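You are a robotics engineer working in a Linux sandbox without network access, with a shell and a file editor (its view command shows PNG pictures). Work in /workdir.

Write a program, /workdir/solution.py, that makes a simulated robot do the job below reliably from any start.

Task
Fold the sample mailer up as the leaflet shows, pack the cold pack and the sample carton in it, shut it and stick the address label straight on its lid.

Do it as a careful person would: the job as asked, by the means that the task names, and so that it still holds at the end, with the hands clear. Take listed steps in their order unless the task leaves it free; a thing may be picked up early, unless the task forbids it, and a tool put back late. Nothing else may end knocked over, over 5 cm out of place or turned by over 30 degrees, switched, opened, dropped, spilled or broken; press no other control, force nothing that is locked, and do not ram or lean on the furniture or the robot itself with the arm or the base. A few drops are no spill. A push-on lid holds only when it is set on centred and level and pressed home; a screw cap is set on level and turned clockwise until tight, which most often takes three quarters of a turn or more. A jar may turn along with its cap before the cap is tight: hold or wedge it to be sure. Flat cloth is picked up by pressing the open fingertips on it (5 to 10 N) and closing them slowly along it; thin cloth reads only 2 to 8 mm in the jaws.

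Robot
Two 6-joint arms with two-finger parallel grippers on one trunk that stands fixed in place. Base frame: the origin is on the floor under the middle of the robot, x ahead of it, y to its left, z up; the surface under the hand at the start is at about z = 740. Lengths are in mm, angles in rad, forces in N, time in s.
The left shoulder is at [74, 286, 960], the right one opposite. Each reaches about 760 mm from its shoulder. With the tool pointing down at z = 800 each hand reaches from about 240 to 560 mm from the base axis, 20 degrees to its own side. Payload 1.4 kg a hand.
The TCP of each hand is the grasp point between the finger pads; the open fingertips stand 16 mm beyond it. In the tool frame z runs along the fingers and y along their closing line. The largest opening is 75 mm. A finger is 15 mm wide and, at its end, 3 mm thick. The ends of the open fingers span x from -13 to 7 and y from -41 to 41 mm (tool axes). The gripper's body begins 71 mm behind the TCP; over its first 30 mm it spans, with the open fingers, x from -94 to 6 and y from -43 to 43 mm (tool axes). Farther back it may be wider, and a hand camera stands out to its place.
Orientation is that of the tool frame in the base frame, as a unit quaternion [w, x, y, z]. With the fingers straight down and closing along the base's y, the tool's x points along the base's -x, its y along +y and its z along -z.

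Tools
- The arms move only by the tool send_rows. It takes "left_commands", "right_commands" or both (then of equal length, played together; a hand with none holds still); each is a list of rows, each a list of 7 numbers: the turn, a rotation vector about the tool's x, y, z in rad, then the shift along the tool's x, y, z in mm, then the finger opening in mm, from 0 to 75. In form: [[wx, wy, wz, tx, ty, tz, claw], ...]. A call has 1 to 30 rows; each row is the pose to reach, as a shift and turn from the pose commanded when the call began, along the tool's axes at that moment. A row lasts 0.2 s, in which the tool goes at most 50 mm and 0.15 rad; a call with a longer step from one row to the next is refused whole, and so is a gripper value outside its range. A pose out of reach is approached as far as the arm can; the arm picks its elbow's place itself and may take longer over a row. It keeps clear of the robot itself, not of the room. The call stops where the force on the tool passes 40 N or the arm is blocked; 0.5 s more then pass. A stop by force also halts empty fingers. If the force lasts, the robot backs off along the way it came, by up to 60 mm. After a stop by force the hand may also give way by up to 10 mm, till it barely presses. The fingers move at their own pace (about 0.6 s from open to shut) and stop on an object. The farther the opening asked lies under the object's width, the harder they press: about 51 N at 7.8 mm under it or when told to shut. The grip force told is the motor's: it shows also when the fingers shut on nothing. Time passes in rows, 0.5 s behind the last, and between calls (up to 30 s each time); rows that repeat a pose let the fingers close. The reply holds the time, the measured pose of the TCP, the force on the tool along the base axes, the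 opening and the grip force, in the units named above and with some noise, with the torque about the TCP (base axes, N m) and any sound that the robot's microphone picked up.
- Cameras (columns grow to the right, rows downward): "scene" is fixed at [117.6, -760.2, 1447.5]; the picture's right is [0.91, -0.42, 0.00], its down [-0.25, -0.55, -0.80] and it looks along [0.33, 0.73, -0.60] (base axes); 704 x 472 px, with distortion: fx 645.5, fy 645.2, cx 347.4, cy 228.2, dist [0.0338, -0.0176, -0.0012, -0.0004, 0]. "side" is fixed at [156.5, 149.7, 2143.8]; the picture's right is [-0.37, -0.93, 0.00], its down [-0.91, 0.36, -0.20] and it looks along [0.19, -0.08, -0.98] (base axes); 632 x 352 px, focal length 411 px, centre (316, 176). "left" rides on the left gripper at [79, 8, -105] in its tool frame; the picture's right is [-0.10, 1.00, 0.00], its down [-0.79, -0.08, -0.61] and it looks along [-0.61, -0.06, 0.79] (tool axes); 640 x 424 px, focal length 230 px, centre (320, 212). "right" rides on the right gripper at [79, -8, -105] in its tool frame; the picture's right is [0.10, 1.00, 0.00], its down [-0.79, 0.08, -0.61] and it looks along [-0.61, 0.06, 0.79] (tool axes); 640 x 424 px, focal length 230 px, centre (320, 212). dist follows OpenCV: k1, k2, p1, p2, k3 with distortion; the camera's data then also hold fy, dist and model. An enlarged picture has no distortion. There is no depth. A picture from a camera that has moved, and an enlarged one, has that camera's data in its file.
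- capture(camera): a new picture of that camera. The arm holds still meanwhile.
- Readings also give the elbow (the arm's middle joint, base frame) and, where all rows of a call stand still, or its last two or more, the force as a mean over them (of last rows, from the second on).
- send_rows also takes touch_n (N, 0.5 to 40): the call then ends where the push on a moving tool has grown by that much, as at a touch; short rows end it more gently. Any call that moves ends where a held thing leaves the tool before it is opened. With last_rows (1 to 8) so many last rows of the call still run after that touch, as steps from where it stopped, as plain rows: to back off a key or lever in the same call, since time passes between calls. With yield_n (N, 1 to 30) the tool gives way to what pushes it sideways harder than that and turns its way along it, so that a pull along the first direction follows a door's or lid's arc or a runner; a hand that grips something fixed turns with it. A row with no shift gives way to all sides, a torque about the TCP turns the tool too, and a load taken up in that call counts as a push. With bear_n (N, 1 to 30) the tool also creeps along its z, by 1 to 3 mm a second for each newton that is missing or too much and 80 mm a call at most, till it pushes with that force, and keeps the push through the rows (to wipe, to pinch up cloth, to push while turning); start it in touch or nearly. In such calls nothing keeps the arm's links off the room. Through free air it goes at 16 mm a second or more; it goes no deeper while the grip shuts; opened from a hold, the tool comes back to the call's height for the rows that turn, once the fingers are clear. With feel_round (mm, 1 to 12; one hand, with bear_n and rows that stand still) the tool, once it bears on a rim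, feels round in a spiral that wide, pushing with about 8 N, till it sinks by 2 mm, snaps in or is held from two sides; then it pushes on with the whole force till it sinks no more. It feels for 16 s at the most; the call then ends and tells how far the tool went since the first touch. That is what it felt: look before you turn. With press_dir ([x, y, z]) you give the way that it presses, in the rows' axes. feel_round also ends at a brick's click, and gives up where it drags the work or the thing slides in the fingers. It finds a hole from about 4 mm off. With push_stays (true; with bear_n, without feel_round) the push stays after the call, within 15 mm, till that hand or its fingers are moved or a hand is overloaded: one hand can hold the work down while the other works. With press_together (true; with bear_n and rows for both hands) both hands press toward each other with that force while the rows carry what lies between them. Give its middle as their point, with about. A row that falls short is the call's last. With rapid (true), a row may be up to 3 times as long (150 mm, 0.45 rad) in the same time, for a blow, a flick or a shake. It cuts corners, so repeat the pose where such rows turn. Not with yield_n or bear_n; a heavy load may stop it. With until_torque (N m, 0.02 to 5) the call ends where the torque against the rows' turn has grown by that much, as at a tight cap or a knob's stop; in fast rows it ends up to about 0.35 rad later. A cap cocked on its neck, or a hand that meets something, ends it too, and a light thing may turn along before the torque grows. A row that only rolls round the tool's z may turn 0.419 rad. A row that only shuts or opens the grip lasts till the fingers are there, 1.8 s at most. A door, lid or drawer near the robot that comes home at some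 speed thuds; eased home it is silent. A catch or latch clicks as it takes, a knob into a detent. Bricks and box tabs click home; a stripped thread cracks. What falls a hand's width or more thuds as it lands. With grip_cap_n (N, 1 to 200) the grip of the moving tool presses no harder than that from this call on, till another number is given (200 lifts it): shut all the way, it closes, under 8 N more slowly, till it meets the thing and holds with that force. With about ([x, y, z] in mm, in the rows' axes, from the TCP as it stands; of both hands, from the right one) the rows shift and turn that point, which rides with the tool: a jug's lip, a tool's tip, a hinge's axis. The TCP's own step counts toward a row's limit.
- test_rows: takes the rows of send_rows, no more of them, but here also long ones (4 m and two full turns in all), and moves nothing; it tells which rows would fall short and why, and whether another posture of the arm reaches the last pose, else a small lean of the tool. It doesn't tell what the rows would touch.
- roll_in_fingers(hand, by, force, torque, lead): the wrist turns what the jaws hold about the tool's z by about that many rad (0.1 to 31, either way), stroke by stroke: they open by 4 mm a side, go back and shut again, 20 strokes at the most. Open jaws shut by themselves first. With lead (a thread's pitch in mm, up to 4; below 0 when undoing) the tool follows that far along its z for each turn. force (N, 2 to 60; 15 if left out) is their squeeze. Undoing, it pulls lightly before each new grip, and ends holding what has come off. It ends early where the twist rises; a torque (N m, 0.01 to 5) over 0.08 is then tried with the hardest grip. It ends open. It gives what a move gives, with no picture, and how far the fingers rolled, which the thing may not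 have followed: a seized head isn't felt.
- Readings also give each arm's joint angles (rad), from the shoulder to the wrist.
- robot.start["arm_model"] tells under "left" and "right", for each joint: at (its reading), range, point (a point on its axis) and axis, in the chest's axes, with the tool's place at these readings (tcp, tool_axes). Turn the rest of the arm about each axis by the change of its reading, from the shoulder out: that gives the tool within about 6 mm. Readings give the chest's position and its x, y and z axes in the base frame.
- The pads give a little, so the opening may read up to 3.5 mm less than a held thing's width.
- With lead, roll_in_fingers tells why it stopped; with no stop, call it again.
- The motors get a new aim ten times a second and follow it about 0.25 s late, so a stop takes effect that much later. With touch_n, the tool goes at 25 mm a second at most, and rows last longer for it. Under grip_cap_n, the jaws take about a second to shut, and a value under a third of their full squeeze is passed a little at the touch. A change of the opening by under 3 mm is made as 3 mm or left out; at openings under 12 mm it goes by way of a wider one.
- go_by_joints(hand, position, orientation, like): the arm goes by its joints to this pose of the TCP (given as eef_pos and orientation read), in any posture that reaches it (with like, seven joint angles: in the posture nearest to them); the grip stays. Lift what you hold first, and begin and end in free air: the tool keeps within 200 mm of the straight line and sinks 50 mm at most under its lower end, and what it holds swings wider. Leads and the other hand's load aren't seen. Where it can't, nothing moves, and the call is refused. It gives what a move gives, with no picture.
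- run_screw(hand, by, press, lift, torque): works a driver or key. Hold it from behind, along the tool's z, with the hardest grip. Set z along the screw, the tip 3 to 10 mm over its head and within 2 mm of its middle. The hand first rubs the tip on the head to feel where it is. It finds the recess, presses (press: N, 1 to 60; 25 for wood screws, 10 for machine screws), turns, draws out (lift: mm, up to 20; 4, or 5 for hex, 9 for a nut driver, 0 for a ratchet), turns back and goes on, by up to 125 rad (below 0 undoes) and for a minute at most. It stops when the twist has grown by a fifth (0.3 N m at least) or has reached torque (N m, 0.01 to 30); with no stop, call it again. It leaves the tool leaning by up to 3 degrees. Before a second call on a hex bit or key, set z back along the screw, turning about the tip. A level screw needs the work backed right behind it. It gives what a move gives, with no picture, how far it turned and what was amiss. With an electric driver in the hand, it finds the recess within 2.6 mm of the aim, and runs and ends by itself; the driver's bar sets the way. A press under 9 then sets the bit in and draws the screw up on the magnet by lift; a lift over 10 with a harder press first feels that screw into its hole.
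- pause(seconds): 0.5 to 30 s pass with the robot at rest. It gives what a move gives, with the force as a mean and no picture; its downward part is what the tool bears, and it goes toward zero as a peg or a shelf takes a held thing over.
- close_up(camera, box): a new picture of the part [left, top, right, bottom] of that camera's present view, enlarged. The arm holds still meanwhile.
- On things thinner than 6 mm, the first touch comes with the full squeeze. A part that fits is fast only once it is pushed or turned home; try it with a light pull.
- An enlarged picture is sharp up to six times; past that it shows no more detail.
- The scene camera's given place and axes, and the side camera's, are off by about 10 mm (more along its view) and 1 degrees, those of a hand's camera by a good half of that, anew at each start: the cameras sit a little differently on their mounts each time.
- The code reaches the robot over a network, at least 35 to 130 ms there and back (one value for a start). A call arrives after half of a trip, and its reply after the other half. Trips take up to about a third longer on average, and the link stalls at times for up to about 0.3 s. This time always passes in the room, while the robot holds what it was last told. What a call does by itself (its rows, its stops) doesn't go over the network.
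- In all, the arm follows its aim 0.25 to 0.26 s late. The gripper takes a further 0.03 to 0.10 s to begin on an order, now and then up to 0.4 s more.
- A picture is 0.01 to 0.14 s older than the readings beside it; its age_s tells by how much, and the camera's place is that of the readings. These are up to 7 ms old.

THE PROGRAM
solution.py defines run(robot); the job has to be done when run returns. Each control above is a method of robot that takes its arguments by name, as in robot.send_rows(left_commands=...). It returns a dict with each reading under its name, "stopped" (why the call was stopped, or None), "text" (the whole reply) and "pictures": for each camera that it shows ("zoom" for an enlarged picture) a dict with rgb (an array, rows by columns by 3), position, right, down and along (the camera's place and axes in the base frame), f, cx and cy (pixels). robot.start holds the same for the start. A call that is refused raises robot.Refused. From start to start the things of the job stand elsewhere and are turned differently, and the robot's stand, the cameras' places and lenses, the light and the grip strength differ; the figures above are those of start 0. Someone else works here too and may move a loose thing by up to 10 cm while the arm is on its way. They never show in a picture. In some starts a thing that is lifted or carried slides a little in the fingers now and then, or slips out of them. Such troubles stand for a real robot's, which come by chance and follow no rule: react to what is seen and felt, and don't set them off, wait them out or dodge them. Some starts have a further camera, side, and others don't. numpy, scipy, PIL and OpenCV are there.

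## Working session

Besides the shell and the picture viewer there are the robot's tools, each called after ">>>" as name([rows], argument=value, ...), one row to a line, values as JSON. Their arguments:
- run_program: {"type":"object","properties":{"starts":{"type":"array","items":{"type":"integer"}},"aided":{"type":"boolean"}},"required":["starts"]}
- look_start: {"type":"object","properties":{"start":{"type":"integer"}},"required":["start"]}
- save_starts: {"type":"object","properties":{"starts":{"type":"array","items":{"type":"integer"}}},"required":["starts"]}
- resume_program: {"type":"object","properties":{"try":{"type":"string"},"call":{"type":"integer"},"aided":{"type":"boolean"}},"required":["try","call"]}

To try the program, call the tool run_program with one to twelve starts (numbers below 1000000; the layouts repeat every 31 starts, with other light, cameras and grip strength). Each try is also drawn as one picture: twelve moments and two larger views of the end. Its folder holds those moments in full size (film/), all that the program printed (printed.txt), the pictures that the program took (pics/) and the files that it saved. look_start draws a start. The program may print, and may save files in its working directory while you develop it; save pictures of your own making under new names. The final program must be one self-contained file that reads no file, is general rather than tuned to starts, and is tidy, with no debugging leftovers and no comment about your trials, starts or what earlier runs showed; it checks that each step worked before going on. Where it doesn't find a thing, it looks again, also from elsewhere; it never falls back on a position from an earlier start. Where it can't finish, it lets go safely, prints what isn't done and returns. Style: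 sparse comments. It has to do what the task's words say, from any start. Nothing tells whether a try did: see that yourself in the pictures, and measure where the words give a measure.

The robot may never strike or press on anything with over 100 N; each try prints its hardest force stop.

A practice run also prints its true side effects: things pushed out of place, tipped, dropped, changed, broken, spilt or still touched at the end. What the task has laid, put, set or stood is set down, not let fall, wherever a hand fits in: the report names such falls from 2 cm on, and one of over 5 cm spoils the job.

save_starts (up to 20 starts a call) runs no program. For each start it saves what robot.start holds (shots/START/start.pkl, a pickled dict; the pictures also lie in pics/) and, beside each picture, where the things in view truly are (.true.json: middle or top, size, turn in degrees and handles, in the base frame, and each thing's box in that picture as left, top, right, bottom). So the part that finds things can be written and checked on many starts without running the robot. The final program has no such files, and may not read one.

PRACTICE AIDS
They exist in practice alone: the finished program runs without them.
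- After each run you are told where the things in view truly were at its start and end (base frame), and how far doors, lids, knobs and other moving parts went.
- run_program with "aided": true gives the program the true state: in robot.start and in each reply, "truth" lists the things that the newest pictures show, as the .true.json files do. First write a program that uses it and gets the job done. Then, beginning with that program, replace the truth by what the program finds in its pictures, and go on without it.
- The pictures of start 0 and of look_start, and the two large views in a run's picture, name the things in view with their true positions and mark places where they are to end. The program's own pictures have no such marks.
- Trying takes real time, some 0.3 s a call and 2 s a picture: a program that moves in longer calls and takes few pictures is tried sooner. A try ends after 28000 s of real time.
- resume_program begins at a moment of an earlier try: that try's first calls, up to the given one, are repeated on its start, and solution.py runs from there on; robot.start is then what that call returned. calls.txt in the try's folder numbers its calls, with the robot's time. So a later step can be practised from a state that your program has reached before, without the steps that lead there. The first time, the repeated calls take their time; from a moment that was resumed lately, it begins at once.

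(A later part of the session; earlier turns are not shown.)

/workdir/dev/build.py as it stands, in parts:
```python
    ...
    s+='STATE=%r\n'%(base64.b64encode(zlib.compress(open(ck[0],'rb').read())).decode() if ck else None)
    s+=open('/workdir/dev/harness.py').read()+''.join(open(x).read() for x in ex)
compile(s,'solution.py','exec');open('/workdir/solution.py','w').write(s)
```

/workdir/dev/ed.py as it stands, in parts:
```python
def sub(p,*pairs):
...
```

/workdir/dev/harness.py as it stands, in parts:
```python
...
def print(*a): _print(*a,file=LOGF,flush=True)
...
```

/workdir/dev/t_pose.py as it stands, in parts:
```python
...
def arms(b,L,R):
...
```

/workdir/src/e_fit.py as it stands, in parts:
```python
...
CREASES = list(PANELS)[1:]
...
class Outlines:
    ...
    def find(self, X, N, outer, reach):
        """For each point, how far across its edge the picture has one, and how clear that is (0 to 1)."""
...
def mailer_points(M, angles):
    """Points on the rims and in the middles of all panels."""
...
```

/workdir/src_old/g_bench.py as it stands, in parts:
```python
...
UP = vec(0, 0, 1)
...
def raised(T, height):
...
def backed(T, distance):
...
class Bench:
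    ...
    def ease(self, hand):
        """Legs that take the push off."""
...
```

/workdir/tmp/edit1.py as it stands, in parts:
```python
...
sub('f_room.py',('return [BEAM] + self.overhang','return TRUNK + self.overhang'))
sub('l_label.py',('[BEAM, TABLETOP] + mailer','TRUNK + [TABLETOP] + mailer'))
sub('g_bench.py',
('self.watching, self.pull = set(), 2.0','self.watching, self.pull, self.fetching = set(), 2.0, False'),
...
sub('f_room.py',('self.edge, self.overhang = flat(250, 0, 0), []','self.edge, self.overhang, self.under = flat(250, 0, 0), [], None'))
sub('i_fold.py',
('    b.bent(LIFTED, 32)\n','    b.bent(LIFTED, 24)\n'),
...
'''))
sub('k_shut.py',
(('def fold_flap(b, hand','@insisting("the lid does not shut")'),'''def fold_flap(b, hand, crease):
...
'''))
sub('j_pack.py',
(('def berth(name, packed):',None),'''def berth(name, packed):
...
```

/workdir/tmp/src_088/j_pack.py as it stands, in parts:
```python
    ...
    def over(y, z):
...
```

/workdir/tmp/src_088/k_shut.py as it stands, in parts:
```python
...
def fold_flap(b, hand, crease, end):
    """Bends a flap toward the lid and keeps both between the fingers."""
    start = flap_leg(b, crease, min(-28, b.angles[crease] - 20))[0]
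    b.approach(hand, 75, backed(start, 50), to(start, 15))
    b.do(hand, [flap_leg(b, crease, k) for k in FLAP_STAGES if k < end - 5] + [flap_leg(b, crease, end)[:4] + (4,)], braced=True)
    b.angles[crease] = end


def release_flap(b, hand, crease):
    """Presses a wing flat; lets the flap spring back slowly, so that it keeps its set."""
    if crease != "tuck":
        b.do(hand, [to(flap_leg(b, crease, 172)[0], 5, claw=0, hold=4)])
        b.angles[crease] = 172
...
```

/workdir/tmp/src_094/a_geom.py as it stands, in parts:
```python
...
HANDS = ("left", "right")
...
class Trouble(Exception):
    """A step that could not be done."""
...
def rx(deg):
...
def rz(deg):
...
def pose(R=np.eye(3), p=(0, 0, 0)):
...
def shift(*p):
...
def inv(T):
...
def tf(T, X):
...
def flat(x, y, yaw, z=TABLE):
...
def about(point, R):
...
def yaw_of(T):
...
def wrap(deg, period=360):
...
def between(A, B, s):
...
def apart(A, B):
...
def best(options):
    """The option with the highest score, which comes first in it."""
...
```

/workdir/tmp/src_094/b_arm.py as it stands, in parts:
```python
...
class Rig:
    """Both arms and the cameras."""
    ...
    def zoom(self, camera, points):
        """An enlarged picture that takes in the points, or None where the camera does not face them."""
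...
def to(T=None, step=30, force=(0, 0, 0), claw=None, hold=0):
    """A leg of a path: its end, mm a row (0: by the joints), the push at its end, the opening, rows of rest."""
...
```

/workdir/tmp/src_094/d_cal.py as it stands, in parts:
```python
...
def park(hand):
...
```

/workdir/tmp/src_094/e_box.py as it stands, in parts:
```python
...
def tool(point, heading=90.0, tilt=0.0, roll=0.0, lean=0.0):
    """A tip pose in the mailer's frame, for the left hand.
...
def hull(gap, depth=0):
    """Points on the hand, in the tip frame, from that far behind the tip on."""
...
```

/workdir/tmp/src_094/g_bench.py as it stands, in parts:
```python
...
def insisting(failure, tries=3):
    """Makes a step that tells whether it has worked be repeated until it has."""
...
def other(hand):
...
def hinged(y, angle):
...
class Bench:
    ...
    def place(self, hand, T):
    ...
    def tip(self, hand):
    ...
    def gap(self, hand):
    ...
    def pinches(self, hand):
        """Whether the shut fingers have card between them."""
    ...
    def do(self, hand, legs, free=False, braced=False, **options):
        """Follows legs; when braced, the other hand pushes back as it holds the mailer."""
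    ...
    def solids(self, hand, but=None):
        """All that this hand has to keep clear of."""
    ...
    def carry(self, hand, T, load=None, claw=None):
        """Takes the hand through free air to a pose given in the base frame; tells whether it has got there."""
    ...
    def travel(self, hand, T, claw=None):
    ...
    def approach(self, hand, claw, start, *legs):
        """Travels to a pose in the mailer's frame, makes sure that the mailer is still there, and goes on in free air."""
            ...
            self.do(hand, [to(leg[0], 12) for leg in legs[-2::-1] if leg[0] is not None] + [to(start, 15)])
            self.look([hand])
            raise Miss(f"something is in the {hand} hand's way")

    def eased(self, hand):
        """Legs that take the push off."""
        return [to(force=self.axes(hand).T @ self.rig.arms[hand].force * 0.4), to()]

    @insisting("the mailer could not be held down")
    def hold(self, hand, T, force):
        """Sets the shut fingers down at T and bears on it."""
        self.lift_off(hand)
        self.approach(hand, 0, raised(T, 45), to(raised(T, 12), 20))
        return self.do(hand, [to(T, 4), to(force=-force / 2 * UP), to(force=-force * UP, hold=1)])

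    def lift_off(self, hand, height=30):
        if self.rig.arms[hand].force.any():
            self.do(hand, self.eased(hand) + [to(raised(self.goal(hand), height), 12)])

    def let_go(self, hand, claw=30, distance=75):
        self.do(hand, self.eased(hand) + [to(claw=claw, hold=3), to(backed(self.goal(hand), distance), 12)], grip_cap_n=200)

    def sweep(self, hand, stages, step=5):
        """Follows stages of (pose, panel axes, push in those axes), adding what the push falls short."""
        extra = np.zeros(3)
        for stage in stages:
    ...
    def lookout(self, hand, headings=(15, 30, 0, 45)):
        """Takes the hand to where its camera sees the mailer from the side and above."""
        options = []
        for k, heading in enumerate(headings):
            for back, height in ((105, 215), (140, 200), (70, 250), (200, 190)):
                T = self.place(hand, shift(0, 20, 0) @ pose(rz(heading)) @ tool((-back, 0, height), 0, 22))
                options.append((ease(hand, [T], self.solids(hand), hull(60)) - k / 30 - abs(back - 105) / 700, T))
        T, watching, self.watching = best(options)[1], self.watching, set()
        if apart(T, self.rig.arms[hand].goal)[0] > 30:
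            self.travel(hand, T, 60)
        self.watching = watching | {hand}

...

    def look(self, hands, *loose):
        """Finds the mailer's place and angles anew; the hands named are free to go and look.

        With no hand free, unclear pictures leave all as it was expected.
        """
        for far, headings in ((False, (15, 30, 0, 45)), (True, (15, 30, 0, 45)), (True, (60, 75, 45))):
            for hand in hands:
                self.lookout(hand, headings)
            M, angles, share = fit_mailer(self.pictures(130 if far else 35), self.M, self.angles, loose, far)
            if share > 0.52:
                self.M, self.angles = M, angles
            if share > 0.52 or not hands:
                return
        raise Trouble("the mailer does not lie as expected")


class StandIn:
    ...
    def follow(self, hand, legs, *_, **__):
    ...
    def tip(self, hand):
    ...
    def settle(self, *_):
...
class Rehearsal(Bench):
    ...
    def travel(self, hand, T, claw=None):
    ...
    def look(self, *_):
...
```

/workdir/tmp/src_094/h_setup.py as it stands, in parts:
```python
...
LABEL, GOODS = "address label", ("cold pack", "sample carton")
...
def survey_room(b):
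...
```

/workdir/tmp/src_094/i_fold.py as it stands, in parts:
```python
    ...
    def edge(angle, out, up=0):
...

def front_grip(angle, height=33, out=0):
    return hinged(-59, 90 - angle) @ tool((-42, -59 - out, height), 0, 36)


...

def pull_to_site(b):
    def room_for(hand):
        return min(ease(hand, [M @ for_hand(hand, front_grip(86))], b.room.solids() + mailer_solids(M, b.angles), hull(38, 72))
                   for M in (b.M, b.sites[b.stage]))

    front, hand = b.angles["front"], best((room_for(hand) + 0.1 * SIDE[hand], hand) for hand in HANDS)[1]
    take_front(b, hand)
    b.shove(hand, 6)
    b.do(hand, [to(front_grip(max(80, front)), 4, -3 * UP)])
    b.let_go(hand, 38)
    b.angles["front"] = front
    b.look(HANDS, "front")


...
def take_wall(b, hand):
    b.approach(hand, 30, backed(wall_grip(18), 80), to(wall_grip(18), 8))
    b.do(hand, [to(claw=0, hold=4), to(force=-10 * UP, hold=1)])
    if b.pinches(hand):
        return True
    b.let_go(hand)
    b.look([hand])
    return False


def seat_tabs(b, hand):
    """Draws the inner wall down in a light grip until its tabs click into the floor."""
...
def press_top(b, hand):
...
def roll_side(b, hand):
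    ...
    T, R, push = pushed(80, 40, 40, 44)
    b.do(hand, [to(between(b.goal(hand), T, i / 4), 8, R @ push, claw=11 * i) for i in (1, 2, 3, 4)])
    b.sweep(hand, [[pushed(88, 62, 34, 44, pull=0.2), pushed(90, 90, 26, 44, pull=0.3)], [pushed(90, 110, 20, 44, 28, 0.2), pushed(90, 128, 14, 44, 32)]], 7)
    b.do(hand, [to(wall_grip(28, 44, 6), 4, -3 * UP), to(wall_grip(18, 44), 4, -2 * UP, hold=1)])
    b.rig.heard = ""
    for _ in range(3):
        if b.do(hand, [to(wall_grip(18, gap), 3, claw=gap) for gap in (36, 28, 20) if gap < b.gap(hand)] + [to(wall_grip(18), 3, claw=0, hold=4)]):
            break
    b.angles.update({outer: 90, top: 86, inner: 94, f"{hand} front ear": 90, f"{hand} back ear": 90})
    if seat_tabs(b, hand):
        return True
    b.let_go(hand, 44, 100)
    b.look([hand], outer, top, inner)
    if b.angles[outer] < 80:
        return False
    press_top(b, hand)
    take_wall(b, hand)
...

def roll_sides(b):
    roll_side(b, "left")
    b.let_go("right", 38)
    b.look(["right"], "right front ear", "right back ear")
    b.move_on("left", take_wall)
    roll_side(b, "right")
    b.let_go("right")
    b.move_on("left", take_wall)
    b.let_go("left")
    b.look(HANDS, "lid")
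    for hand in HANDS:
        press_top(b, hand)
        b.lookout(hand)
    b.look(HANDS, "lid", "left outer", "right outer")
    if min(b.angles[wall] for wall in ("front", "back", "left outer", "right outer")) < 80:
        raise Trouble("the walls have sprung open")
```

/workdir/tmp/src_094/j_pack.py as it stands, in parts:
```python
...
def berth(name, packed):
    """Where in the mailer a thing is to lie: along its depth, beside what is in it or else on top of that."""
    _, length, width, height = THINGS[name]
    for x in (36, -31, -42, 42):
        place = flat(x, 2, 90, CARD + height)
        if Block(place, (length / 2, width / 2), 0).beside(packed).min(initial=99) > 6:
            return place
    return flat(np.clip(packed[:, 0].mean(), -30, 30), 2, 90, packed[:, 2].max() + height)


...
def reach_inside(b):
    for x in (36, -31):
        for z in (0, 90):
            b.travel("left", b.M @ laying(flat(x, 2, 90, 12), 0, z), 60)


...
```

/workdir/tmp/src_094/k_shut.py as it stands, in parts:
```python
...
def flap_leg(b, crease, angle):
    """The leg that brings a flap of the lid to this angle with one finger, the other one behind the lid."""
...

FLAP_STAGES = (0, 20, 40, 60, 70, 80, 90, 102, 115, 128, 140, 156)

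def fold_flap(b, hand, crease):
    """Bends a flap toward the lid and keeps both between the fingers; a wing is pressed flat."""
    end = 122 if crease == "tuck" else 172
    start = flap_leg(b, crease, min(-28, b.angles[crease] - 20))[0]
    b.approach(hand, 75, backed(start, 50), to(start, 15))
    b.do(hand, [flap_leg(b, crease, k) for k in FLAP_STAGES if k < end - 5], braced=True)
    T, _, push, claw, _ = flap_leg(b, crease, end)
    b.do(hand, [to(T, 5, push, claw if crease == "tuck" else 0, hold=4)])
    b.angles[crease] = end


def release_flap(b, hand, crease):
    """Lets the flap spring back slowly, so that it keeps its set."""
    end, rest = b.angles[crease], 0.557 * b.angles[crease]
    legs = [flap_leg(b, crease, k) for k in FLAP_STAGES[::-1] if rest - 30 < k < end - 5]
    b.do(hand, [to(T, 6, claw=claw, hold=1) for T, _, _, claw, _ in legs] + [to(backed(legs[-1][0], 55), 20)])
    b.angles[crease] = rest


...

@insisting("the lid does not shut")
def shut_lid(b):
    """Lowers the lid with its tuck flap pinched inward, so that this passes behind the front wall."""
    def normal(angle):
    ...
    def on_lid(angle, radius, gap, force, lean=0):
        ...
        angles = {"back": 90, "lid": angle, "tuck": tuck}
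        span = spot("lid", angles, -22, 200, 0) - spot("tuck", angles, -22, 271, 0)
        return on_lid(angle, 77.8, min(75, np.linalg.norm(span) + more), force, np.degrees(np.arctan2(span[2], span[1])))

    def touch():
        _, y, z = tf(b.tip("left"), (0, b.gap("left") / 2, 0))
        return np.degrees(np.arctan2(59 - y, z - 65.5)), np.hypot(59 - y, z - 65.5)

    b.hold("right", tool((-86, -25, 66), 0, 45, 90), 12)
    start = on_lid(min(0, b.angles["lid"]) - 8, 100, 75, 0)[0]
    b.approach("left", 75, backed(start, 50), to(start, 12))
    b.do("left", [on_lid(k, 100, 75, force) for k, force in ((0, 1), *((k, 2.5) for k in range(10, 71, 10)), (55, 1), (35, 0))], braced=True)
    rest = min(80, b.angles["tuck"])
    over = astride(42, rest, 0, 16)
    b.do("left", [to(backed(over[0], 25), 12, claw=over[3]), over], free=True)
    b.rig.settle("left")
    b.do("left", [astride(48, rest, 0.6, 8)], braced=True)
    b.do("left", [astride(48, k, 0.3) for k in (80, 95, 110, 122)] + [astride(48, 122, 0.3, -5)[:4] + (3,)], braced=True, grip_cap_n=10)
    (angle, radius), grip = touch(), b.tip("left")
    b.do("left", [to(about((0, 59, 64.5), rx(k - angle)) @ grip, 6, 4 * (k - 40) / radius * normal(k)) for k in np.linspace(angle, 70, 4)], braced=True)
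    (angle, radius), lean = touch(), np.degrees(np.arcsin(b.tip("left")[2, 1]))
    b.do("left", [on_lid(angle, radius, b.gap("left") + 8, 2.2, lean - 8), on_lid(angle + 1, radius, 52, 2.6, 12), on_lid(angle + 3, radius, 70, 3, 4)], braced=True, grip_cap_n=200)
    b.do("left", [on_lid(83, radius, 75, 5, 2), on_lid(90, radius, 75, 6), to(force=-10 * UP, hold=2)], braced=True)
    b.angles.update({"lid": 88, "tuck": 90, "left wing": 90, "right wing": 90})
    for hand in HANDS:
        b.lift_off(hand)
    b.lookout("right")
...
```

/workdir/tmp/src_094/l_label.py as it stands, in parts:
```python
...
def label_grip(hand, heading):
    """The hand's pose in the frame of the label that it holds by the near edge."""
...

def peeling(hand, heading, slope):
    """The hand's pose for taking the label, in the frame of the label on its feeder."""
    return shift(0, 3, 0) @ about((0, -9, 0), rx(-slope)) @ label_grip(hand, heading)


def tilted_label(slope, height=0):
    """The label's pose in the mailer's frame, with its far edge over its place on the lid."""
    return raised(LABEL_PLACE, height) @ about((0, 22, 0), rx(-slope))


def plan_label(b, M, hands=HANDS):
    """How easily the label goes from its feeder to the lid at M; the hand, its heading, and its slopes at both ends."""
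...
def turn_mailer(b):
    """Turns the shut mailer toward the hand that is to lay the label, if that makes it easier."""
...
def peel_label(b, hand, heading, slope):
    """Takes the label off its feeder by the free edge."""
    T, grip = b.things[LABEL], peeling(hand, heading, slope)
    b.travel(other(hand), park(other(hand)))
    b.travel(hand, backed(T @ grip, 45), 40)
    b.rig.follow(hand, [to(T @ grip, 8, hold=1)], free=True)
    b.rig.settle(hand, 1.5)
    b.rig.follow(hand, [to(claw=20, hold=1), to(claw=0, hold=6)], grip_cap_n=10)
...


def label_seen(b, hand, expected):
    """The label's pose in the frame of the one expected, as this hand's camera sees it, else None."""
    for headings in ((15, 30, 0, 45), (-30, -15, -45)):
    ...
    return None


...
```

View /workdir/tmp/m1.png

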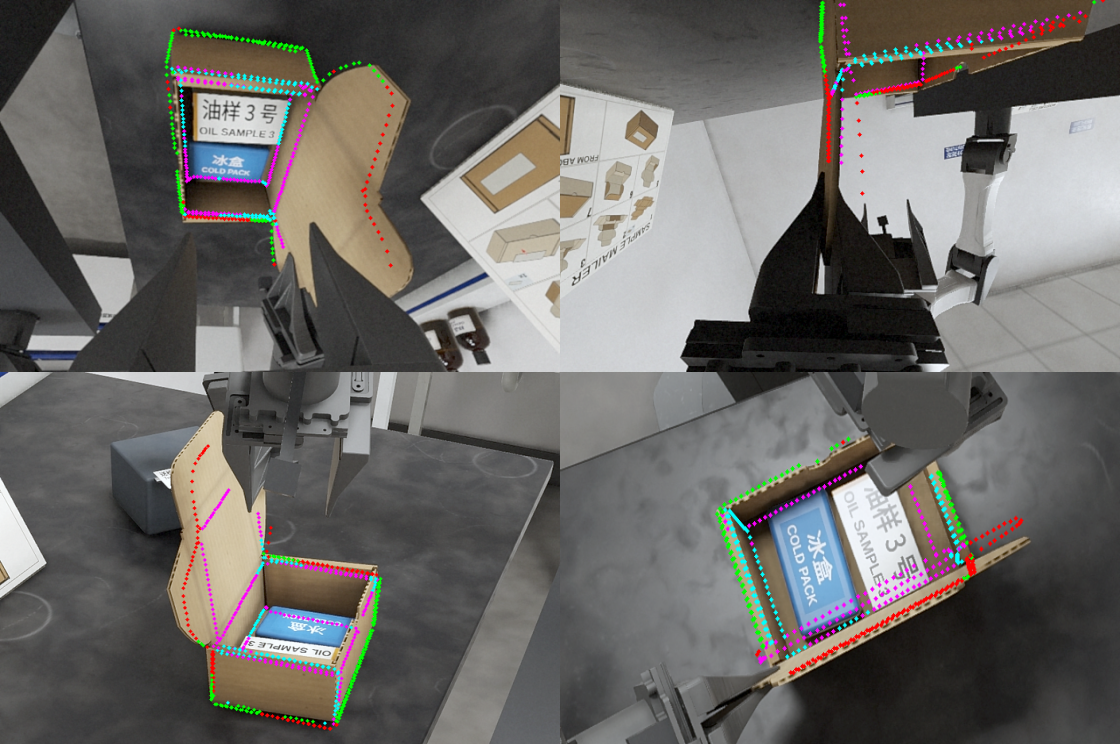

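View /workdir/tmp/m2.png

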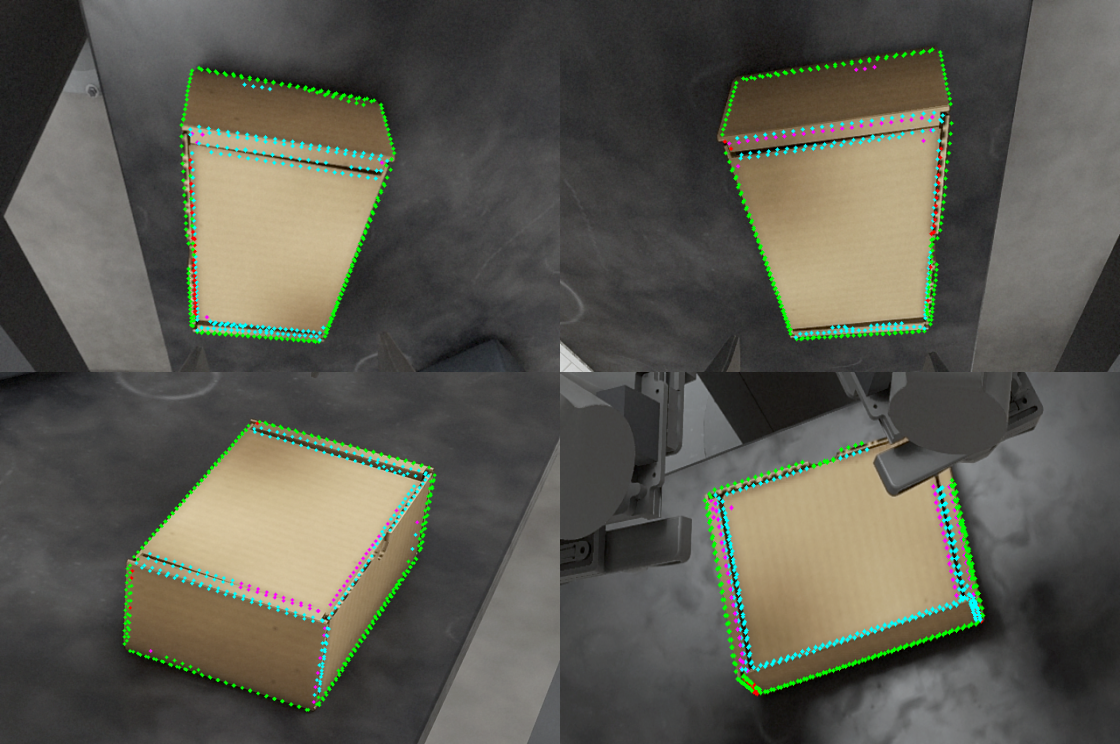

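```bash
cd /workdir && cat > tmp/e2.py <<'E'
import sys;sys.path.insert(0,'/workdir/dev')
from ed import sub
sub('g_bench.py',
(('''    @insisting("the mailer could not be held down")''','''    def lift_off('''),'''    def hold(self, hand, T, force):
        """Sets the shut fingers down at T and bears on it; where they slip off, they come down farther in."""
        self.lift_off(hand)
        for _ in range(3):
            with contextlib.suppress(Miss):
                self.approach(hand, 0, raised(T, 45), to(raised(T, 12), 20, hold=1))
                self.rig.settle(hand, 2)
                borne = self.do(hand, [to(T, 4), to(force=-force / 2 * UP), to(force=-force * UP, hold=1)])
                sunk = T[2, 3] - self.tip(hand)[2, 3]
                if borne and sunk < 18:
                    return sunk
                self.do(hand, [to(self.tip(hand)), to(raised(self.tip(hand), sunk + 30), 12)])
                T = shift(2.5, 0, 0) @ T
        raise Trouble("the mailer could not be held down")

'''),
(('''        options = []
        for k, heading in enumerate(headings):''','''    def look(self, hands, *loose):'''),'''        options = [(0.1, park(hand))]
        for k, heading in enumerate(headings):
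            for back, height in ((105, 215), (140, 200), (70, 250), (200, 190)):
                T = self.place(hand, shift(0, 20, 0) @ pose(rz(heading)) @ tool((-back, 0, height), 0, 22))
                options.append((ease(hand, [T], self.solids(hand), hull(60)) - k / 30 - abs(back - 105) / 700, T))
        T, watching, self.watching = best(options)[1], self.watching, set()
        if apart(T, self.rig.arms[hand].goal)[0] > 30:
            self.carry(hand, T, claw=60)
        self.watching = watching | {hand}

    def pictures(self, room, loose=()):
        shapes = [mailer_points(self.M, angles) for angles in (self.angles, {**self.angles, **{c: 0 for c in loose if c == "lid"}})]
        points = np.vstack([np.vstack(shapes) + d for d in room * np.vstack([np.eye(3), -np.eye(3)[:2]])])
        return [view for view in (self.rig.zoom(name, points) for name in (*HANDS, *self.rig.mounts)) if view]

'''),
("self.pictures(130 if far else 35), self.M","self.pictures(130 if far else 35, loose), self.M"))
sub('i_fold.py',
(("def front_grip(","def pull_to_site"),'''def front_grip(angle, slant=0.0):
    """The grip on the front wall at this angle, or the hand astride it while it leans out farther by the slant."""
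    height = min(33, 62 * np.cos(np.radians(slant)) - 20)
    out = 62 * np.sin(np.radians(slant)) + height * np.tan(np.radians(slant))
    return hinged(-59, 90 - angle) @ tool((-42, -59 - out / 2, height), 0, 36)


@insisting("the front wall could not be gripped")
def take_front(b, hand):
    """Grips the front wall, stands it upright and holds the mailer down by it."""
    angle = max(84, b.angles["front"])
    slant = min(60, angle - b.angles["front"])
    around = front_grip(angle, slant)
    b.approach(hand, 38 + slant / 4, backed(around, 70), to(backed(around, 35), 15), to(around, 8))
    righting = [to(front_grip(angle, k), 4, claw=5 + k / 2, hold=1) for k in np.arange(slant, 15, -11)]
    if b.do(hand, righting + [to(front_grip(angle), 4, -4 * UP, claw=0, hold=4)]) and b.pinches(hand):
        b.do(hand, [to(front_grip(90.5), 4, -6 * UP, hold=2)])
        b.angles["front"] = 90
        return True
    b.let_go(hand, 38)
    b.look([hand], "front")
    return False


'''),
('''    b.do(hand, [to(claw=0, hold=4), to(force=-10 * UP, hold=1)])
    if b.pinches(hand):
        return True''','''    if b.do(hand, [to(claw=0, hold=4), to(force=-10 * UP, hold=1)]) and b.pinches(hand):
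        return True'''),
(('''    b.angles.update({outer: 90, top: 86''','''def roll_sides'''),'''    b.angles.update(dict.fromkeys((outer, top, inner, f"{hand} front ear", f"{hand} back ear"), 90))
    if not seat_tabs(b, hand):
        b.let_go(hand, 44, 100)
        b.look([hand], outer, inner, "back")
        if b.angles[outer] < 80:
            b.angles.update({top: 30, inner: 30})
            b.look([hand], outer, top, inner)
            return False
        press_top(b, hand)
        take_wall(b, hand)
    b.angles.update(dict.fromkeys((outer, inner, "front", "back"), 90))
    return True


'''),
('''    b.look(HANDS, "lid", "left outer", "right outer")
    if min(b.angles[wall] for wall in ("front", "back", "left outer", "right outer")) < 80:
        raise Trouble("the walls have sprung open")''','''    walls = "front", "back", "left outer", "right outer"
    b.look(HANDS, "lid", *walls)
    if min(b.angles[wall] for wall in walls) < 80:
        raise Trouble("the walls have sprung open")
    b.angles.update(dict.fromkeys(walls, 90))
    b.look([], "lid")'''))
sub('j_pack.py',("for x in (36, -31, -42, 42):","for x in (34, -33, -42, 42):"),("for x in (36, -31):","for x in (34, -33):"))
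sub('k_shut.py',
(('''    """Bends a flap toward the lid and keeps both''','''def release_flap'''),'''    """Bends a flap toward the lid and keeps both between the fingers."""
    end = 122 if crease == "tuck" else 156
    start = flap_leg(b, crease, min(-28, b.angles[crease] - 20))[0]
    b.approach(hand, 75, backed(start, 50), to(start, 15))
    b.do(hand, [flap_leg(b, crease, k) for k in FLAP_STAGES if k < end - 5], braced=True)
    T, _, push, claw, _ = flap_leg(b, crease, end)
    b.do(hand, [to(T, 5, push - UP, claw, hold=4)])
    b.angles[crease] = end


'''),
("115, 128, 140, 156)","115, 128, 140)"),
('''@insisting("the lid does not shut")
def shut_lid(b):''','''def lower_lid(b):'''),
('''tool((-86, -25, 66), 0, 45, 90), 12)''','''tool((-84, -25, 66), 0, 62, 90), 12)'''),
(('''    (angle, radius), grip = touch(), b.tip("left")''',None),'''    if b.gap("left") > 42:
        b.do("left", [to(over[0], 6, claw=75), to(backed(over[0], 70), 12)], grip_cap_n=200)
        b.lift_off("right")
        return
    (angle, radius), grip = touch(), b.tip("left")
    b.do("left", [to(about((0, 59, 64.5), rx(k - angle)) @ grip, 6, 4 * (k - 40) / radius * normal(k)) for k in np.linspace(angle, 70, 4)], braced=True)
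    (angle, radius), lean = touch(), np.degrees(np.arcsin(b.tip("left")[2, 1]))
    b.do("left", [on_lid(angle, radius, b.gap("left") + 8, 2.2, lean - 8), on_lid(angle + 1, radius, 52, 2.6, 12),
                  on_lid(angle + 3, radius, 70, 3, 4), on_lid(80, radius, 75, 4, 2)], braced=True, grip_cap_n=200)
    b.lift_off("right")
    b.do("left", [on_lid(90, radius, 75, 6), to(force=-10 * UP, hold=2)])
    b.lift_off("left")
    b.angles.update({"lid": 88, "tuck": 90})


@insisting("the lid does not shut", 5)
def shut_lid(b):
    if b.angles["lid"] < 68:
        lower_lid(b)
        b.look(HANDS, "lid", "tuck")
    if b.angles["lid"] < 68:
        return False
    home = b.hold("left", tool((-10, -42, 66), 0, 14), 16) > -1.5
    b.lift_off("left")
    b.angles.update({"lid": 91 if home else 82, "tuck": 89})
    b.look(HANDS)
    return home
'''))
sub('l_label.py',
(("def peeling(","def tilted_label"),'''def peeling(hand, heading, slope, pivot=-6):
    """The hand's pose for taking the label, in the frame of the label on its feeder, tilted about a line across it."""
    return about((0, pivot, 0), rx(-slope)) @ shift(0, 3, 0) @ label_grip(hand, heading)


'''),
(('''    """Takes the label off its feeder by the free edge."""''','''def label_seen'''),'''    """Lifts the label's free edge with the lower finger until it slopes as the hand does, then takes it off its feeder."""
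    T, under, grip = b.things[LABEL], peeling(hand, heading, slope), raised(peeling(hand, heading, slope, 22), 2)
    b.travel(other(hand), park(other(hand)))
    b.travel(hand, backed(T @ under, 45), 40)
    b.rig.follow(hand, [to(T @ under, 8, hold=1)], free=True)
    b.rig.settle(hand, 1.5)
    b.rig.follow(hand, [to(claw=28, hold=1), to(T @ between(under, grip, 0.6), 2), to(T @ grip, 2, claw=20, hold=1), to(claw=13, hold=2)])
    b.rig.follow(hand, [to(claw=0, hold=7)], grip_cap_n=7)
    b.rig.follow(hand, [to(T @ shift(0, -back, up) @ grip, step) for back, up, step in ((1, 8, 3), (6, 25, 5), (14, 40, 8))])


'''))
E
python tmp/e2.py && python dev/build.py && cat > tmp/x_peel.py <<'E'
def experiment(b):
    survey_room(b);M=b.M;A=b.angles
    b.angles=dict.fromkeys(CREASES,90.);b.M=flat(350,60,-90);ap,do_,lk=b.approach,b.do,b.look
    b.approach=b.do=b.look=lambda *a,**k:None
    turn_mailer(b);turn_mailer(b);_,hand,heading,slope,_=plan_label(b,b.M);b.M,b.angles=M,A;del b.approach,b.do,b.look
    find(b,LABEL);T=b.things[LABEL];f0=Rig.follow
    def f(rig,h,legs,*a,**k):
        if k.get('free') or h!=hand: return f0(rig,h,legs,*a,**k)
        for leg in ([legs] if len(legs)==3 else [[l] for l in legs]):
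            r=f0(rig,h,leg,*a,**k);t=None
            for cam in ('scene',hand):
                v=rig.zoom(cam,tf(T,[(-90,-90,-40),(90,90,60),(90,-90,-40),(-90,90,60)]));t=ROBOT.last.get(LABEL) or t
                if v: cv2.imwrite(f'l{ROBOT.n:03d}.jpg',v.rgb[:,:,::-1],[1,92])
            arm=rig.arms[h];tip=inv(T)@rig.tip(h)
            o='P%d tip %s lag %s gap %.1f'%(ROBOT.n,tip[:3,3],(inv(T)@arm.goal-tip)[:3,3],arm.gap)
            if t: X=inv(T)@b.off@flat(*t['centre'][:2],t['yaw'],t['centre'][2]);o+=' label %s yaw %.1f tilt %s'%(X[:3,3],wrap(yaw_of(X),180),t.get('tilt'))
            print(o);_print(o)
        return r
    Rig.follow=f;_print(hand,heading,slope)
    peel_label(b,hand,heading,slope)
E
python dev/build.py dev quiet tmp/x_peel.py
```

```text
(no output)
```

>>> run_program(starts=[20,5,15,21], aided=true)

```text
start 20: the program ran to its end; ended at 137 s after 76 calls; force stops 0; side effects: parcel label is still touched; picture: runs/095_start20/film.png
truly, at the start (base frame, mm): sample mailer middle [343.0, 57.0, 741.0], turned -73.0 degrees; cold pack middle [351.0, 457.0, 749.0], turned -21.0 degrees; sample mailer inside top [347.0, 58.0, 743.0], turned -73.0 degrees; sample carton middle [505.0, 362.0, 749.0], turned -180.0 degrees; address label middle [302.0, -342.0, 816.0], turned -54.0 degrees; label feeder middle [352.0, -306.0, 777.0], turned -54.0 degrees; sample mailer left wall top middle [297.0, 205.0, 741.0], turned to 0.0 degrees (shut 90.0, open 0.0); sample mailer left inner wall middle [287.0, 237.0, 741.0], turned to 0.0 degrees (shut 90.0, open 0.0); sample mailer left outer wall middle [308.0, 171.0, 741.0], turned to -0.0 degrees (shut 90.0, open 0.0); sample mailer left back ear middle [395.0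, 189.0, 741.0], turned to 0.0 degrees (shut 90.0, open 0.0); sample mailer left front ear middle [225.0, 136.0, 741.0], turned to -0.0 degrees (shut 90.0, open 0.0); sample mailer left lid wing middle [485.0, 206.0, 741.0], turned to 0.0 degrees (shut 90.0, open 0.0); sample mailer back wall middle [430.0, 84.0, 741.0], turned to -0.0 degrees (shut 90.0, open 0.0); sample mailer front wall middle [257.0, 30.0, 741.0], turned to 0.0 degrees (shut 90.0, open 0.0); sample mailer lid middle [515.0, 110.0, 741.0], turned to -0.0 degrees (shut 90.0, open 0.0); sample mailer right back ear middle [461.0, -23.0, 741.0], turned to 0.0 degrees (shut 90.0, open 0.0)
truly, at the end (base frame, mm): sample mailer middle [343.0, 57.0, 741.0], turned -73.0 degrees; cold pack middle [351.0, 457.0, 749.0], turned -21.0 degrees; sample mailer inside top [347.0, 58.0, 743.0], turned -73.0 degrees; sample carton middle [505.0, 362.0, 749.0], turned -180.0 degrees; address label middle [301.0, -351.0, 861.0], turned -58.0 degrees; label feeder middle [352.0, -307.0, 777.0], turned -54.0 degrees; sample mailer right inner wall middle [399.0, -124.0, 741.0], turned to 0.0 degrees (shut 90.0, open 0.0); sample mailer right front ear middle [291.0, -76.0, 741.0], turned to -0.0 degrees (shut 90.0, open 0.0); sample mailer right wall top middle [389.0, -91.0, 741.0], turned to 0.0 degrees (shut 90.0, open 0.0); sample mailer left inner wall middle [287.0, 237.0, 741.0], turned to 0.0 degrees (shut 90.0, open 0.0); sample mailer right outer wall middle [379.0, -58.0, 741.0], turned to -0.0 degrees (shut 90.0, open 0.0); sample mailer left wall top middle [297.0, 205.0, 741.0], turned to 0.0 degrees (shut 90.0, open 0.0); sample mailer left outer wall middle [308.0, 171.0, 741.0], turned to -0.0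 degrees (shut 90.0, open 0.0); sample mailer left back ear middle [395.0, 189.0, 741.0], turned to 0.0 degrees (shut 90.0, open 0.0); sample mailer left front ear middle [225.0, 136.0, 741.0], turned to -0.0 degrees (shut 90.0, open 0.0); sample mailer right back ear middle [461.0, -23.0, 741.0], turned to 0.0 degrees (shut 90.0, open 0.0)
truly, parts that move: sample mailer left wall top turns from 90 (shut) to 0 (open) degrees: 0 at the start, 0 to 0 on the way, 0 at the end; sample mailer left inner wall turns from 90 (shut) to 0 (open) degrees: 0 at the start, 0 to 0 on the way, 0 at the end; sample mailer left outer wall turns from 90 (shut) to 0 (open) degrees: -0 at the start, -0 to -0 on the way, -0 at the end; sample mailer left back ear turns from 90 (shut) to 0 (open) degrees: 0 at the start, 0 to 0 on the way, 0 at the end; sample mailer left front ear turns from 90 (shut) to 0 (open) degrees: -0 at the start, -0 to -0 on the way, -0 at the end; sample mailer left lid wing turns from 90 (shut) to 0 (open) degrees: 0 at the start, 0 to 0 on the way, 0 at the end; sample mailer back wall turns from 90 (shut) to 0 (open) degrees: -0 at the start, -0 to -0 on the way, -0 at the end; sample mailer front wall turns from 90 (shut) to 0 (open) degrees: 0 at the start, 0 to 0 on the way, 0 at the end
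right 70 45
P59 tip [-2.5 -7.4  1.5] lag [ 2.5  1.4 -1.5] gap 28.0 label [-1.1  0.   0. ] yaw -0.3 tilt 0
P62 tip [-3.4 -5.8  3.2] lag [3.4 4.7 9.9] gap 28.5 label [-1.1  0.   0. ] yaw -0.3 tilt 0
P65 tip [-3.6 -7.4  3.6] lag [ 3.6  9.6 18.2] gap 21.1 label [-0.7  2.2  3. ] yaw -0.3 tilt 1
P68 tip [-3.2 -7.9  4.7] lag [ 3.2 10.1 17.1] gap 13.8 label [-0.9  3.6  6. ] yaw -0.3 tilt 3
P71 tip [-2.9 -8.4  5.4] lag [ 2.9 10.6 16.4] gap 11.0 label [-0.3  4.4  7. ] yaw -0.3 tilt 3
P76 tip [  0.3 -15.9  57.6] lag [-0.3  4.1  4.2] gap 0.2 label [ 5.6 -6.1 45. ] yaw -4.3 tilt 46
[72] stop in peel_label<experiment stopped in row 7 (right hand): the held thing left the tool; the commanded pose is now the measured one
done calls 76 pics 36 112s

start 5: the program ran to its end; ended at 141 s after 75 calls; force stops 0; side effects: none; picture: runs/095_start5/film.png
truly, at the start (base frame, mm): sample mailer middle [387.0, 43.0, 741.0], turned -11.0 degrees; cold pack middle [607.0, 479.0, 749.0], turned 46.0 degrees; sample mailer inside top [388.0, 47.0, 743.0], turned -11.0 degrees; sample carton middle [482.0, 431.0, 749.0], turned 103.0 degrees; address label middle [537.0, -177.0, 816.0], turned -89.0 degrees; sample mailer left front ear middle [262.0, -24.0, 741.0], turned to -0.0 degrees (shut 90.0, open 0.0); sample mailer front wall middle [371.0, -46.0, 741.0], turned to 0.0 degrees (shut 90.0, open 0.0); sample mailer left outer wall middle [270.0, 66.0, 741.0], turned to -0.0 degrees (shut 90.0, open 0.0); sample mailer left wall top middle [235.0, 72.0, 741.0], turned to -0.0 degrees (shut 90.0, open 0.0); sample mailer left inner wall middle [202.0, 79.0, 741.0], turned to -0.0 degrees (shut 90.0, open 0.0); sample mailer left back ear middle [295.0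, 151.0, 741.0], turned to 0.0 degrees (shut 90.0, open 0.0); sample mailer right front ear middle [480.0, -65.0, 741.0], turned to -0.0 degrees (shut 90.0, open 0.0); sample mailer back wall middle [404.0, 132.0, 741.0], turned to -0.0 degrees (shut 90.0, open 0.0); sample mailer right outer wall middle [505.0, 21.0, 741.0], turned to -0.0 degrees (shut 90.0, open 0.0); sample mailer right wall top middle [540.0, 14.0, 741.0], turned to 0.0 degrees (shut 90.0, open 0.0); sample mailer right back ear middle [513.0, 110.0, 741.0], turned to 0.0 degrees (shut 90.0, open 0.0)
truly, at the end (base frame, mm): sample mailer middle [387.0, 43.0, 741.0], turned -11.0 degrees; cold pack middle [607.0, 479.0, 749.0], turned 46.0 degrees; sample mailer inside top [388.0, 47.0, 743.0], turned -11.0 degrees; sample carton middle [482.0, 431.0, 749.0], turned 103.0 degrees; address label middle [535.0, -178.0, 816.0], turned -88.0 degrees; label feeder middle [595.0, -177.0, 777.0], turned -88.0 degrees; sample mailer right front ear middle [480.0, -65.0, 741.0], turned to -0.0 degrees (shut 90.0, open 0.0); sample mailer front wall middle [371.0, -46.0, 741.0], turned to 0.0 degrees (shut 90.0, open 0.0); sample mailer right wall top middle [540.0, 14.0, 741.0], turned to 0.0 degrees (shut 90.0, open 0.0); sample mailer right inner wall middle [573.0, 8.0, 741.0], turned to 0.0 degrees (shut 90.0, open 0.0); sample mailer right outer wall middle [505.0, 21.0, 741.0], turned to -0.0 degrees (shut 90.0, open 0.0); sample mailer left front ear middle [262.0, -24.0, 741.0], turned to -0.0 degrees (shut 90.0, open 0.0); sample mailer right back ear middle [513.0, 110.0, 741.0], turned to 0.0 degrees (shut 90.0, open 0.0); sample mailer left lid wing middle [323.0, 239.0, 741.0], turned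 to 0.0 degrees (shut 90.0, open 0.0); sample mailer tuck flap middle [437.0, 303.0, 741.0], turned to -0.0 degrees (shut 90.0, open 0.0); sample mailer back wall middle [404.0, 132.0, 741.0], turned to -0.0 degrees (shut 90.0, open 0.0)
truly, parts that move: sample mailer left front ear turns from 90 (shut) to 0 (open) degrees: -0 at the start, -0 to -0 on the way, -0 at the end; sample mailer front wall turns from 90 (shut) to 0 (open) degrees: 0 at the start, 0 to 0 on the way, 0 at the end; sample mailer left outer wall turns from 90 (shut) to 0 (open) degrees: -0 at the start, -0 to -0 on the way, -0 at the end; sample mailer left wall top turns from 90 (shut) to 0 (open) degrees: -0 at the start, -0 to -0 on the way, -0 at the end; sample mailer left inner wall turns from 90 (shut) to 0 (open) degrees: -0 at the start, -0 to -0 on the way, -0 at the end; sample mailer left back ear turns from 90 (shut) to 0 (open) degrees: 0 at the start, 0 to 0 on the way, 0 at the end; sample mailer right front ear turns from 90 (shut) to 0 (open) degrees: -0 at the start, -0 to -0 on the way, -0 at the end; sample mailer back wall turns from 90 (shut) to 0 (open) degrees: -0 at the start, -0 to -0 on the way, -0 at the end
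right 90 25
P58 tip [-1.4 -5.7 -1.5] lag [ 1.4 -0.3  1.5] gap 28.1 label [-3.8  2.7  0. ] yaw 0.3 tilt 0
P61 tip [-1.3 -3.9  7.7] lag [ 1.3 -0.5  0.6] gap 28.1 label [-3.8  2.7  0. ] yaw 0.3 tilt 0
P64 tip [-1.  -6.6  5.5] lag [1.  3.2 8.4] gap 20.2 label [-3.8  2.7  0. ] yaw 0.3 tilt 0
P67 tip [-0.7 -8.4  2.1] lag [ 0.7  5.  11.7] gap 13.5 label [-3.8  2.7  0. ] yaw 0.3 tilt 0
P70 tip [ -0.3 -10.3  -1.6] lag [ 0.3  6.9 15.5] gap 5.1 label [-3.8  2.7  0. ] yaw 0.3 tilt 0
P75 tip [  0.7 -16.   57.2] lag [-0.7 -1.3 -3.3] gap 0.0 label [-2.8  0.7  0. ] yaw 1.3 tilt 0
[71] stop in peel_label<experiment stopped in row 7 (right hand): the held thing left the tool; the commanded pose is now the measured one
done calls 75 pics 36 118s

start 15: the program ran to its end; ended at 142 s after 77 calls; force stops 0; side effects: none; picture: runs/095_start15/film.png
truly, at the start (base frame, mm): sample mailer middle [431.0, 145.0, 741.0], turned 57.0 degrees; cold pack middle [545.0, 401.0, 749.0], turned -125.0 degrees; sample mailer inside top [427.0, 147.0, 743.0], turned 57.0 degrees; sample carton middle [315.0, 576.0, 749.0], turned 92.0 degrees; address label middle [417.0, -281.0, 816.0], turned -84.0 degrees; sample mailer left inner wall middle [329.0, -14.0, 741.0], turned to 0.0 degrees (shut 90.0, open 0.0); sample mailer left wall top middle [347.0, 15.0, 741.0], turned to 0.0 degrees (shut 90.0, open 0.0); sample mailer left back ear middle [296.0, 99.0, 741.0], turned to 0.0 degrees (shut 90.0, open 0.0); sample mailer left outer wall middle [366.0, 44.0, 741.0], turned to -0.0 degrees (shut 90.0, open 0.0); sample mailer lid middle [280.0, 242.0, 741.0], turned to -0.0 degrees (shut 90.0, open 0.0); sample mailer left lid wing middle [225.0, 158.0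, 741.0], turned to 0.0 degrees (shut 90.0, open 0.0); sample mailer tuck flap middle [208.0, 288.0, 741.0], turned to -0.0 degrees (shut 90.0, open 0.0); sample mailer right lid wing middle [333.0, 327.0, 741.0], turned to 0.0 degrees (shut 90.0, open 0.0); sample mailer back wall middle [355.0, 194.0, 741.0], turned to -0.0 degrees (shut 90.0, open 0.0); sample mailer left front ear middle [446.0, 3.0, 741.0], turned to -0.0 degrees (shut 90.0, open 0.0); sample mailer right back ear middle [416.0, 287.0, 741.0], turned to 0.0 degrees (shut 90.0, open 0.0)
truly, at the end (base frame, mm): sample mailer middle [431.0, 145.0, 741.0], turned 57.0 degrees; cold pack middle [545.0, 401.0, 749.0], turned -125.0 degrees; sample mailer inside top [427.0, 147.0, 743.0], turned 57.0 degrees; sample carton middle [315.0, 576.0, 749.0], turned 92.0 degrees; address label middle [417.0, -281.0, 816.0], turned -84.0 degrees; label feeder middle [478.0, -274.0, 777.0], turned -84.0 degrees; sample mailer right lid wing middle [333.0, 327.0, 741.0], turned to 0.0 degrees (shut 90.0, open 0.0); sample mailer tuck flap middle [208.0, 288.0, 741.0], turned to -0.0 degrees (shut 90.0, open 0.0); sample mailer lid middle [280.0, 242.0, 741.0], turned to -0.0 degrees (shut 90.0, open 0.0); sample mailer left inner wall middle [329.0, -14.0, 741.0], turned to 0.0 degrees (shut 90.0, open 0.0); sample mailer left front ear middle [446.0, 3.0, 741.0], turned to -0.0 degrees (shut 90.0, open 0.0); sample mailer right back ear middle [416.0, 287.0, 741.0], turned to 0.0 degrees (shut 90.0, open 0.0); sample mailer left wall top middle [347.0, 15.0, 741.0], turned to 0.0 degrees (shut 90.0, open 0.0); sample mailer left outer wall middle [366.0, 44.0, 741.0], turned to -0.0 degrees (shut 90.0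, open 0.0); sample mailer back wall middle [355.0, 194.0, 741.0], turned to -0.0 degrees (shut 90.0, open 0.0); sample mailer left lid wing middle [225.0, 158.0, 741.0], turned to 0.0 degrees (shut 90.0, open 0.0)
truly, parts that move: sample mailer left inner wall turns from 90 (shut) to 0 (open) degrees: 0 at the start, 0 to 0 on the way, 0 at the end; sample mailer left wall top turns from 90 (shut) to 0 (open) degrees: 0 at the start, 0 to 0 on the way, 0 at the end; sample mailer left back ear turns from 90 (shut) to 0 (open) degrees: 0 at the start, 0 to 0 on the way, 0 at the end; sample mailer left outer wall turns from 90 (shut) to 0 (open) degrees: -0 at the start, -0 to -0 on the way, -0 at the end; sample mailer lid turns from 90 (shut) to 0 (open) degrees: -0 at the start, -0 to -0 on the way, -0 at the end; sample mailer left lid wing turns from 90 (shut) to 0 (open) degrees: 0 at the start, 0 to 0 on the way, 0 at the end; sample mailer tuck flap turns from 90 (shut) to 0 (open) degrees: -0 at the start, -0 to -0 on the way, -0 at the end; sample mailer right lid wing turns from 90 (shut) to 0 (open) degrees: 0 at the start, 0 to 0 on the way, 0 at the end
right 80 45
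P62 tip [ 0.2 -5.2 -0.3] lag [-0.2 -0.8  0.3] gap 27.9 label [-2.8  2.9  0. ] yaw -0.7 tilt 0
P65 tip [-2.7 -8.2  4.7] lag [2.7 7.2 8.3] gap 28.2 label [-2.8  2.9  0. ] yaw -0.7 tilt 0
P68 tip [ 0.6  1.  19.4] lag [-0.6  1.2  2.4] gap 20.1 label [-2.8  2.9  0. ] yaw -0.7 tilt 0
P71 tip [ 0.6  1.3 19.9] lag [-0.6  0.9  1.9] gap 13.3 label [-2.8  2.9  0. ] yaw -0.7 tilt 0
P74 tip [ 0.6  2.  20.7] lag [-0.6  0.2  1.1] gap 0.3 label [-2.8  2.9  0. ] yaw -0.7 tilt 0
P77 tip [  2.  -11.4  61. ] lag [-2.  -0.4  0.8] gap 0.3 label [-2.8  2.9  0. ] yaw -0.7 tilt 0

done calls 77 pics 38 112s

start 21: the program ran to its end; ended at 150 s after 76 calls; force stops 0; side effects: none; picture: runs/095_start21/film.png
truly, at the start (base frame, mm): sample mailer middle [446.0, 135.0, 741.0], turned 27.0 degrees; cold pack middle [619.0, 505.0, 749.0], turned 152.0 degrees; sample mailer inside top [444.0, 139.0, 743.0], turned 27.0 degrees; sample carton middle [576.0, 372.0, 749.0], turned -179.0 degrees; address label middle [447.0, -219.0, 816.0], turned -126.0 degrees; sample mailer left inner wall middle [277.0, 49.0, 741.0], turned to -0.0 degrees (shut 90.0, open 0.0); sample mailer left wall top middle [308.0, 65.0, 741.0], turned to -0.0 degrees (shut 90.0, open 0.0); sample mailer left front ear middle [387.0, 5.0, 741.0], turned to -0.0 degrees (shut 90.0, open 0.0); sample mailer left outer wall middle [339.0, 81.0, 741.0], turned to -0.0 degrees (shut 90.0, open 0.0); sample mailer left back ear middle [306.0, 164.0, 741.0], turned to 0.0 degrees (shut 90.0, open 0.0); sample mailer front wall middle [487.0, 55.0, 741.0], turned to 0.0 degrees (shut 90.0, open 0.0); sample mailer tuck flap middle [325.0, 371.0, 741.0], turned to -0.0 degrees (shut 90.0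, open 0.0); sample mailer left lid wing middle [274.0, 250.0, 741.0], turned to 0.0 degrees (shut 90.0, open 0.0); sample mailer back wall middle [404.0, 216.0, 741.0], turned to -0.0 degrees (shut 90.0, open 0.0); label feeder middle [496.0, -255.0, 777.0], turned -126.0 degrees; sample mailer lid middle [364.0, 295.0, 741.0], turned to -0.0 degrees (shut 90.0, open 0.0)
truly, at the end (base frame, mm): sample mailer middle [446.0, 135.0, 741.0], turned 27.0 degrees; cold pack middle [619.0, 505.0, 749.0], turned 152.0 degrees; sample mailer inside top [444.0, 139.0, 743.0], turned 27.0 degrees; sample carton middle [576.0, 372.0, 749.0], turned -179.0 degrees; address label middle [447.0, -219.0, 816.0], turned -126.0 degrees; label feeder middle [496.0, -255.0, 777.0], turned -126.0 degrees; sample mailer left front ear middle [387.0, 5.0, 741.0], turned to -0.0 degrees (shut 90.0, open 0.0); sample mailer front wall middle [487.0, 55.0, 741.0], turned to 0.0 degrees (shut 90.0, open 0.0); sample mailer left wall top middle [308.0, 65.0, 741.0], turned to -0.0 degrees (shut 90.0, open 0.0); sample mailer left inner wall middle [277.0, 49.0, 741.0], turned to -0.0 degrees (shut 90.0, open 0.0); sample mailer left outer wall middle [339.0, 81.0, 741.0], turned to -0.0 degrees (shut 90.0, open 0.0); sample mailer right front ear middle [585.0, 107.0, 741.0], turned to -0.0 degrees (shut 90.0, open 0.0); sample mailer left back ear middle [306.0, 164.0, 741.0], turned to 0.0 degrees (shut 90.0, open 0.0); sample mailer right outer wall middle [552.0, 190.0, 741.0], turned to -0.0 degrees (shut 90.0, open 0.0); sample mailer back wall middle [404.0, 216.0, 741.0], turned to -0.0 degrees (shut 90.0, open 0.0)
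truly, parts that move: sample mailer left inner wall turns from 90 (shut) to 0 (open) degrees: -0 at the start, -0 to -0 on the way, -0 at the end; sample mailer left wall top turns from 90 (shut) to 0 (open) degrees: -0 at the start, -0 to -0 on the way, -0 at the end; sample mailer left front ear turns from 90 (shut) to 0 (open) degrees: -0 at the start, -0 to -0 on the way, -0 at the end; sample mailer left outer wall turns from 90 (shut) to 0 (open) degrees: -0 at the start, -0 to -0 on the way, -0 at the end; sample mailer left back ear turns from 90 (shut) to 0 (open) degrees: 0 at the start, 0 to 0 on the way, 0 at the end; sample mailer front wall turns from 90 (shut) to 0 (open) degrees: 0 at the start, 0 to 0 on the way, 0 at the end; sample mailer tuck flap turns from 90 (shut) to 0 (open) degrees: -0 at the start, -0 to -0 on the way, -0 at the end; sample mailer left lid wing turns from 90 (shut) to 0 (open) degrees: 0 at the start, 0 to 0 on the way, 0 at the end
left 80 35
P59 tip [-0.8 -8.3 -4.4] lag [0.8 2.3 4.4] gap 28.0 label [-6.1 -2.1  0. ] yaw -0.2 tilt 0
P62 tip [-1.6 -6.9  1.1] lag [1.6 3.9 9.8] gap 28.2 label [-6.1 -2.1  0. ] yaw -0.2 tilt 0
P65 tip [-1.8 -9.7 -2. ] lag [ 1.8  8.7 20.1] gap 20.2 label [-6.1 -2.1  0. ] yaw -0.2 tilt 0
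P68 tip [ -1.7 -12.1  -4.1] lag [ 1.7 11.2 22.2] gap 13.4 label [-6.1 -2.1  0. ] yaw -0.2 tilt 0
P71 tip [ -2.  -13.7  -6.2] lag [ 2.  12.8 24.2] gap 8.2 label [-6.1 -2.1  0. ] yaw -0.2 tilt 0
P76 tip [ -1.6 -13.   62.6] lag [ 1.6 -1.9 -4.5] gap 0.0 label [-6.1 -2.1  0. ] yaw -0.2 tilt 0
[72] stop in peel_label<experiment stopped in row 8 (left hand): the held thing left the tool; the commanded pose is now the measured one
done calls 76 pics 36 123s
```

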